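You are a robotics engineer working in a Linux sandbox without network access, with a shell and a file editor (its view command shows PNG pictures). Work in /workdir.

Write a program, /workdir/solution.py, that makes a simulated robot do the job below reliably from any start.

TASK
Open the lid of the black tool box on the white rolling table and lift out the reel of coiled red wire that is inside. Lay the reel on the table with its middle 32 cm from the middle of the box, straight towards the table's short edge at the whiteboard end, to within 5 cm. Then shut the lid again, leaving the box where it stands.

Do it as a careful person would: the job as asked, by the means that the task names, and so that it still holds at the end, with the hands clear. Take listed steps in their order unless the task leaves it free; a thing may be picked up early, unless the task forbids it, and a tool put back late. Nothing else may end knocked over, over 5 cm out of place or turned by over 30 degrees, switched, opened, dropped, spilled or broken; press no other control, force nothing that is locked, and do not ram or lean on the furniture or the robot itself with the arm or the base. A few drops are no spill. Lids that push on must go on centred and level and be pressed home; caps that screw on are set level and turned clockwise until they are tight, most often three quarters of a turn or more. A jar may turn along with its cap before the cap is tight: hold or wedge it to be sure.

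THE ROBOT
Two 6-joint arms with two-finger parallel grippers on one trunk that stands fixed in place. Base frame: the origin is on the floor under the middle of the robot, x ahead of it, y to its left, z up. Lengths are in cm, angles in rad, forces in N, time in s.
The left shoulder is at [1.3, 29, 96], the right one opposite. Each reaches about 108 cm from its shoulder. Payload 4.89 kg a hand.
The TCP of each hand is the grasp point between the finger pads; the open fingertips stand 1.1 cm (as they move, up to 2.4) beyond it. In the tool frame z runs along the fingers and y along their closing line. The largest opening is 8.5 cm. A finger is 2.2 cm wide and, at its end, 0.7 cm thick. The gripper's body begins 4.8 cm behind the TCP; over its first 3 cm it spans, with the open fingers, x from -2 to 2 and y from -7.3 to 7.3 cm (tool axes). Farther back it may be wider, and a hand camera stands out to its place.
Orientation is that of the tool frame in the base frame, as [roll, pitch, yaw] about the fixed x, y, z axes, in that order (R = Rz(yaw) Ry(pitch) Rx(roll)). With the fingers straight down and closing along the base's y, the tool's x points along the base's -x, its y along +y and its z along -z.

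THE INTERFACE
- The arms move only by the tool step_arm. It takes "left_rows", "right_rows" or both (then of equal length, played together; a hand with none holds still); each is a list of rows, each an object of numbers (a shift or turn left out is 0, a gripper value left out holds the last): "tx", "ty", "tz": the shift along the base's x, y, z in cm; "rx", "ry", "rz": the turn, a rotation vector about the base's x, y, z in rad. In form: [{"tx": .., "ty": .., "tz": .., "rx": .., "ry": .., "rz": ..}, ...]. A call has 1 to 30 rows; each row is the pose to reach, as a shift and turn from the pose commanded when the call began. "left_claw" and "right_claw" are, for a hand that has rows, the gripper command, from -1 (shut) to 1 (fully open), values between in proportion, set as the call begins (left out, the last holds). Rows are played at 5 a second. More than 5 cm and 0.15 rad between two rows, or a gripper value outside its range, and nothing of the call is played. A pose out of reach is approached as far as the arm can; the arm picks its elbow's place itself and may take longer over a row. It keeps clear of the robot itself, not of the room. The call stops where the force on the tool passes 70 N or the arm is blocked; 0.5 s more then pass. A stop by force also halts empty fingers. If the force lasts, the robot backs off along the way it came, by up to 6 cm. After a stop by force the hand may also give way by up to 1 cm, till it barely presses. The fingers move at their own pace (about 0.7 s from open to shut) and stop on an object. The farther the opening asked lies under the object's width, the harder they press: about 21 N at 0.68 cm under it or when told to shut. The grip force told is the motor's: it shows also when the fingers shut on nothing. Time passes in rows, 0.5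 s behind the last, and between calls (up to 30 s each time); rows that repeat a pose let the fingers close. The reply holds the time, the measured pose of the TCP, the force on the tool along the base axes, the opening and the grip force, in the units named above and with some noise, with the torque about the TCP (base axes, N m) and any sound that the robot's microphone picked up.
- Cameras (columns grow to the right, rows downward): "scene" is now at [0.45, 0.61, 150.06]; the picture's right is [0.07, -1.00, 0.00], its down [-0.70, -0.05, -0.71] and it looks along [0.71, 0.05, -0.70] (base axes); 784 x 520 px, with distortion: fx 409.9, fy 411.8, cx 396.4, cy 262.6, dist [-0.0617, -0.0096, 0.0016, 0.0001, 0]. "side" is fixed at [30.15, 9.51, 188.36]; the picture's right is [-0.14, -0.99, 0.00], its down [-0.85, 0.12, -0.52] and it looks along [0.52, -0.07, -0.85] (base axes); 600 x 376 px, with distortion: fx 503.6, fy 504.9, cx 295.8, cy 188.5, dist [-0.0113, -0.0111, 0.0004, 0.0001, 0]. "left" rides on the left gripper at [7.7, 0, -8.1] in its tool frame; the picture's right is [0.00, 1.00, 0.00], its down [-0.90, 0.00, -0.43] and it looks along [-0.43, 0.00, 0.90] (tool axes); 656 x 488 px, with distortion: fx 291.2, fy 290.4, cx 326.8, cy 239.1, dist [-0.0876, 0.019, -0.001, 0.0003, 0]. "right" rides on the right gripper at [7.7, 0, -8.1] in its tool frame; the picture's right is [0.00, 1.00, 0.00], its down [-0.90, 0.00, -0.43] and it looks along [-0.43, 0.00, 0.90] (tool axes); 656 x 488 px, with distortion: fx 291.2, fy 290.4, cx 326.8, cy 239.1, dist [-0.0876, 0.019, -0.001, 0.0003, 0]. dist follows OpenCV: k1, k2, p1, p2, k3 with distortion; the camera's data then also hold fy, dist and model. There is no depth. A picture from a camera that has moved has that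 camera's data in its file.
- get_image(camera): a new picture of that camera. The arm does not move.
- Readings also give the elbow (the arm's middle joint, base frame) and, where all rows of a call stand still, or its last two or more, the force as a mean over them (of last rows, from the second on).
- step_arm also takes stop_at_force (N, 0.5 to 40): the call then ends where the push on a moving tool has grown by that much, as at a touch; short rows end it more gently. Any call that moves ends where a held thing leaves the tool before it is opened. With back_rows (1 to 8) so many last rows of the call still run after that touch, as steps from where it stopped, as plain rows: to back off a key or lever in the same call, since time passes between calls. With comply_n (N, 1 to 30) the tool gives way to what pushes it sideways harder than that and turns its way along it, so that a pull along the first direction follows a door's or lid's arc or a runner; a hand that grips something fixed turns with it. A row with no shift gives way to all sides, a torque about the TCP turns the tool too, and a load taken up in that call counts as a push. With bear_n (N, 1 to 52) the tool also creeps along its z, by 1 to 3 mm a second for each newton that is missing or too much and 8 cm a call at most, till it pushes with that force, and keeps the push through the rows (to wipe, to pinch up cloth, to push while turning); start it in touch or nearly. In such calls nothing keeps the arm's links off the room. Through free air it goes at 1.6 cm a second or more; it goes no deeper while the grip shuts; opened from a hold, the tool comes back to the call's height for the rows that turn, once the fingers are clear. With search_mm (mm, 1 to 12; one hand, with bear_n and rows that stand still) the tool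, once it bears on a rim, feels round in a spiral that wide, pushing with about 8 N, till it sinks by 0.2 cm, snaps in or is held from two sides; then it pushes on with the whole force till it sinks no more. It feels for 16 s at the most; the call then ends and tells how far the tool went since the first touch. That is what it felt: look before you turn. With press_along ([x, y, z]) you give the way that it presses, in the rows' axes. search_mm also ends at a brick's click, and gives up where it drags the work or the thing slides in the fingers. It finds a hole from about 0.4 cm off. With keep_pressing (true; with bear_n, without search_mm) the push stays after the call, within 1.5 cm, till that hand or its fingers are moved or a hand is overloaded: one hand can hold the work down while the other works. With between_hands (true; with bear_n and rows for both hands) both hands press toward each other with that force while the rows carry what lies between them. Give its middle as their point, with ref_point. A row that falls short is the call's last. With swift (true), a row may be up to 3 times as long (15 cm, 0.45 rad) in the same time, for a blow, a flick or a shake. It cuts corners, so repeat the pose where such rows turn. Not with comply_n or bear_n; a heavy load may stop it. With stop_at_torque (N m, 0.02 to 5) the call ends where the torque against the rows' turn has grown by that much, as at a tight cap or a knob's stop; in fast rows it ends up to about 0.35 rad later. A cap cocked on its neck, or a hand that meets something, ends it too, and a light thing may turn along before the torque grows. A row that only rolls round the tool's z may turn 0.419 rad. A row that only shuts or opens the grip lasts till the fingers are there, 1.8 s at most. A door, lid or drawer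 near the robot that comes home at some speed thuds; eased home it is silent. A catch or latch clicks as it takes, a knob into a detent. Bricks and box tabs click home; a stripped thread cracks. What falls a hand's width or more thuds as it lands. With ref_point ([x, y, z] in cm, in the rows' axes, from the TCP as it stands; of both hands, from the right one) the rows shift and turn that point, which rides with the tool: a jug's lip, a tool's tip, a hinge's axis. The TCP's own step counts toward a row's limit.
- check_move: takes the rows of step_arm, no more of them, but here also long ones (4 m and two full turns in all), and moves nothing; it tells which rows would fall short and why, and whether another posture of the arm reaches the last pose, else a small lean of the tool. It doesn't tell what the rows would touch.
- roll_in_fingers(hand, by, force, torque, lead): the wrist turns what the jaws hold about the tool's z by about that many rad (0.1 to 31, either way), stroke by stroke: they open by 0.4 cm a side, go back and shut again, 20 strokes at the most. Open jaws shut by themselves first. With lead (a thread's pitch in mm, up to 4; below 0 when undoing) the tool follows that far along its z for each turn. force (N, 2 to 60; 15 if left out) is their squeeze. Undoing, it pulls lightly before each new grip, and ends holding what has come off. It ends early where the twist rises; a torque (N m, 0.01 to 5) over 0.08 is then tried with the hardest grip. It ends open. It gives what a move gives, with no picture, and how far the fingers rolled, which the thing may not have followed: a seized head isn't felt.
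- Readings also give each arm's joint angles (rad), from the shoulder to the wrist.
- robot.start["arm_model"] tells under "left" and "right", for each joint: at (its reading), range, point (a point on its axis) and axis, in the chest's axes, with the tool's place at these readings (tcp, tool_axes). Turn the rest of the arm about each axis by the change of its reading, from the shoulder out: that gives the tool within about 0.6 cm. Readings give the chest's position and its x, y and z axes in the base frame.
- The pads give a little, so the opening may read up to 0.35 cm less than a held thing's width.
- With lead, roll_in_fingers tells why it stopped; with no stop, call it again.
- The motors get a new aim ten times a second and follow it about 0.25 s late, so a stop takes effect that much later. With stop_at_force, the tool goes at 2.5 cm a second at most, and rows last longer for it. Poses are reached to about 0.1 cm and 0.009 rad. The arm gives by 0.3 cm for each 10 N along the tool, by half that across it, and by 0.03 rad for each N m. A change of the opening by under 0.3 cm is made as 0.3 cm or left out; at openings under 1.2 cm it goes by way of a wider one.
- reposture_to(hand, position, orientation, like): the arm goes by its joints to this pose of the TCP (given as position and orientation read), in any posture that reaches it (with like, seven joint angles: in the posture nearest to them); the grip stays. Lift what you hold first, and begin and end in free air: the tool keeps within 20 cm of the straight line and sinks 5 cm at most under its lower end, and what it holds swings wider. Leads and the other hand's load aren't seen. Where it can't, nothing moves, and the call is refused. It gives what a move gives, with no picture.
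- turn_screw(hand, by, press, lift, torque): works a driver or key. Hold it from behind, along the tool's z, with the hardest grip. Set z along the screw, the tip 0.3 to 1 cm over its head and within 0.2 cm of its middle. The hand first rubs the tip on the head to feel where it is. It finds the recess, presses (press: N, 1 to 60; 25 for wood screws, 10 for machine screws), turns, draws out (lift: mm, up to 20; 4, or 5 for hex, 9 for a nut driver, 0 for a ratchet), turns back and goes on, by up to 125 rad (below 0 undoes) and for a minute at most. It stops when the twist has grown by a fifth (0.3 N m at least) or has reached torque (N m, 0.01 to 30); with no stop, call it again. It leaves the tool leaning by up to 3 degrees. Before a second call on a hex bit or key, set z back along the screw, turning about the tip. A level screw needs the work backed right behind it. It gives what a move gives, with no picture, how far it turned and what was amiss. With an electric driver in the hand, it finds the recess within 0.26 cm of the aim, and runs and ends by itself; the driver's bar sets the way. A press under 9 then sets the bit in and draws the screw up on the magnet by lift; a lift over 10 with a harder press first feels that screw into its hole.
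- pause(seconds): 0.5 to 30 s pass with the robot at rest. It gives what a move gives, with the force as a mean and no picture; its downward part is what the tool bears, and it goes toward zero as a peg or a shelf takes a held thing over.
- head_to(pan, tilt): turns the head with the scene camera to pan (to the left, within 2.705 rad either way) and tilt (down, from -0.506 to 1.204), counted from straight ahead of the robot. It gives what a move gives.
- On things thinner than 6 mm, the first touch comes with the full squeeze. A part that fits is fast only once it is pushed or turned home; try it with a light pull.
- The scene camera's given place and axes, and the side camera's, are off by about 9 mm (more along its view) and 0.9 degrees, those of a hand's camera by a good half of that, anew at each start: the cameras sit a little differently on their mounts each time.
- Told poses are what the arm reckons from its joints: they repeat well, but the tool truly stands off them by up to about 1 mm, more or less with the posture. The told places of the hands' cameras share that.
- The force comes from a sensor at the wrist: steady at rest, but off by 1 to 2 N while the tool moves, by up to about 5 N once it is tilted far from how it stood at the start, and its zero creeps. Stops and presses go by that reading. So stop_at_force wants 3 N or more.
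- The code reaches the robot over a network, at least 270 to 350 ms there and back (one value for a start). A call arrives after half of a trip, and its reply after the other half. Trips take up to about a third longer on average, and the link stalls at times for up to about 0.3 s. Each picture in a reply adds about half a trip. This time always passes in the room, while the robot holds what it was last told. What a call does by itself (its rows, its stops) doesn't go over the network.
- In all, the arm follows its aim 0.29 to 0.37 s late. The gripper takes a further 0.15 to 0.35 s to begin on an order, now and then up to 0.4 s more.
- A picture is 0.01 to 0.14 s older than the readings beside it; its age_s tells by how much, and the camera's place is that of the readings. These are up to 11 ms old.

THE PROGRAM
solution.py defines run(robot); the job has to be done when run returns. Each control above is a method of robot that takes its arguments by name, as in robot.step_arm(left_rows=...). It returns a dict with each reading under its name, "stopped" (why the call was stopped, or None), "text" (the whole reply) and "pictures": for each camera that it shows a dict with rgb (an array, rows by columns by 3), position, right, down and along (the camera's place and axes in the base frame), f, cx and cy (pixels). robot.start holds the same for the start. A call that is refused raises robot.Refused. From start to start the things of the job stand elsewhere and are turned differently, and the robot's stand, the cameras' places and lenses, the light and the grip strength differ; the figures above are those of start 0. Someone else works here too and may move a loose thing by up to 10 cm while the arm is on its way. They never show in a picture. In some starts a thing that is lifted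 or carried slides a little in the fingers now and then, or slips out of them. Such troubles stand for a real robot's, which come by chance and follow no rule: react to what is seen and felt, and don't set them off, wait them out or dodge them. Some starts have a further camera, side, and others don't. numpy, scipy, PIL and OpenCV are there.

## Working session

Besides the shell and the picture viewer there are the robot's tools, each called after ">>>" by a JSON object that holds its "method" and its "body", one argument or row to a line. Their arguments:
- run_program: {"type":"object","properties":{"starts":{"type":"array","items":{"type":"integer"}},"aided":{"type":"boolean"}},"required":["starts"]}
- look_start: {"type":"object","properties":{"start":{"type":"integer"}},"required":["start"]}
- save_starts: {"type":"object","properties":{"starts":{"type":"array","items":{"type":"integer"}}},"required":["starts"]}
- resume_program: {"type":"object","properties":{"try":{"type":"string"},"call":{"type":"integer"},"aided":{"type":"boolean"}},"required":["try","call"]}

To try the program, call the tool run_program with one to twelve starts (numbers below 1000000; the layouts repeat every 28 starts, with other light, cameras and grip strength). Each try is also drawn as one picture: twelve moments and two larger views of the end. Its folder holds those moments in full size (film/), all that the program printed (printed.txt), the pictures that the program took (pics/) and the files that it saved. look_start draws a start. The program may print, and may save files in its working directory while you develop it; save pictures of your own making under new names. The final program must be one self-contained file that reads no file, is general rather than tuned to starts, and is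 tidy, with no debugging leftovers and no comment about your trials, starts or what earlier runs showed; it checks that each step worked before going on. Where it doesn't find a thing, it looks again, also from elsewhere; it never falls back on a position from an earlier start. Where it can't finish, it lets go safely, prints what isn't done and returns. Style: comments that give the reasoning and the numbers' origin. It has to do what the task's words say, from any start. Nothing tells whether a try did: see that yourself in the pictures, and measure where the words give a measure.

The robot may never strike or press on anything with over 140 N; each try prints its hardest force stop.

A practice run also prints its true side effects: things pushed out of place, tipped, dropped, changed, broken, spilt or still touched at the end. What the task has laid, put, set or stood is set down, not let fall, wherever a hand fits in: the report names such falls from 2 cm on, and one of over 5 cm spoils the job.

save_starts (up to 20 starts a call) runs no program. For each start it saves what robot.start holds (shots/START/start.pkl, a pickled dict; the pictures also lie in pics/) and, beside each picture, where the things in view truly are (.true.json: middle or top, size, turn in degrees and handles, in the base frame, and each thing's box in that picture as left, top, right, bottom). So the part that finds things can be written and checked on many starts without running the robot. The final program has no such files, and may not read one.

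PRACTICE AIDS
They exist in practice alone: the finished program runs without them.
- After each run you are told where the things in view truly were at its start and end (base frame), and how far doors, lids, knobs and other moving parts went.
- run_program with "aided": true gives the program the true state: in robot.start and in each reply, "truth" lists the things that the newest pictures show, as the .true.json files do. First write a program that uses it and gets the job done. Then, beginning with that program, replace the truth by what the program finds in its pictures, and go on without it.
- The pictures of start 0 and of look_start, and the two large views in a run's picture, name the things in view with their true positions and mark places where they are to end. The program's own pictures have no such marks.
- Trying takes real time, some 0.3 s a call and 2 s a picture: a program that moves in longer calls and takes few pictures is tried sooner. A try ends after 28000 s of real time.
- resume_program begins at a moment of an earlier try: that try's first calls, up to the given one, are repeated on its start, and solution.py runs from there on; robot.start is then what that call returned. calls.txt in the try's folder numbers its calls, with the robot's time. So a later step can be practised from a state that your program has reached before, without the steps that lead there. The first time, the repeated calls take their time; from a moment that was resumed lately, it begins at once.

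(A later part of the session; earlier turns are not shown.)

View /workdir/runs/060_start215/film.png

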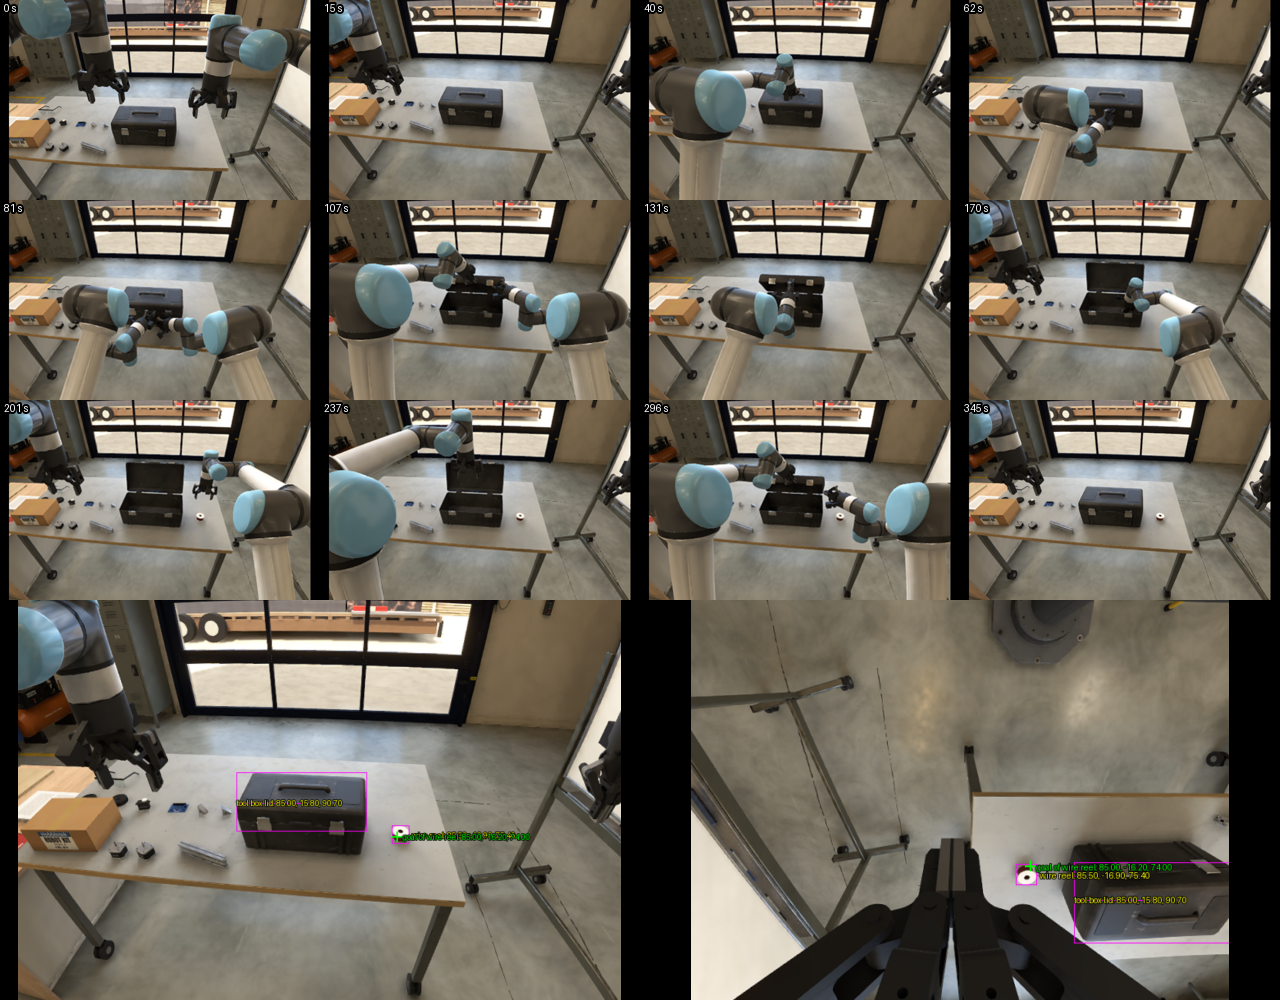

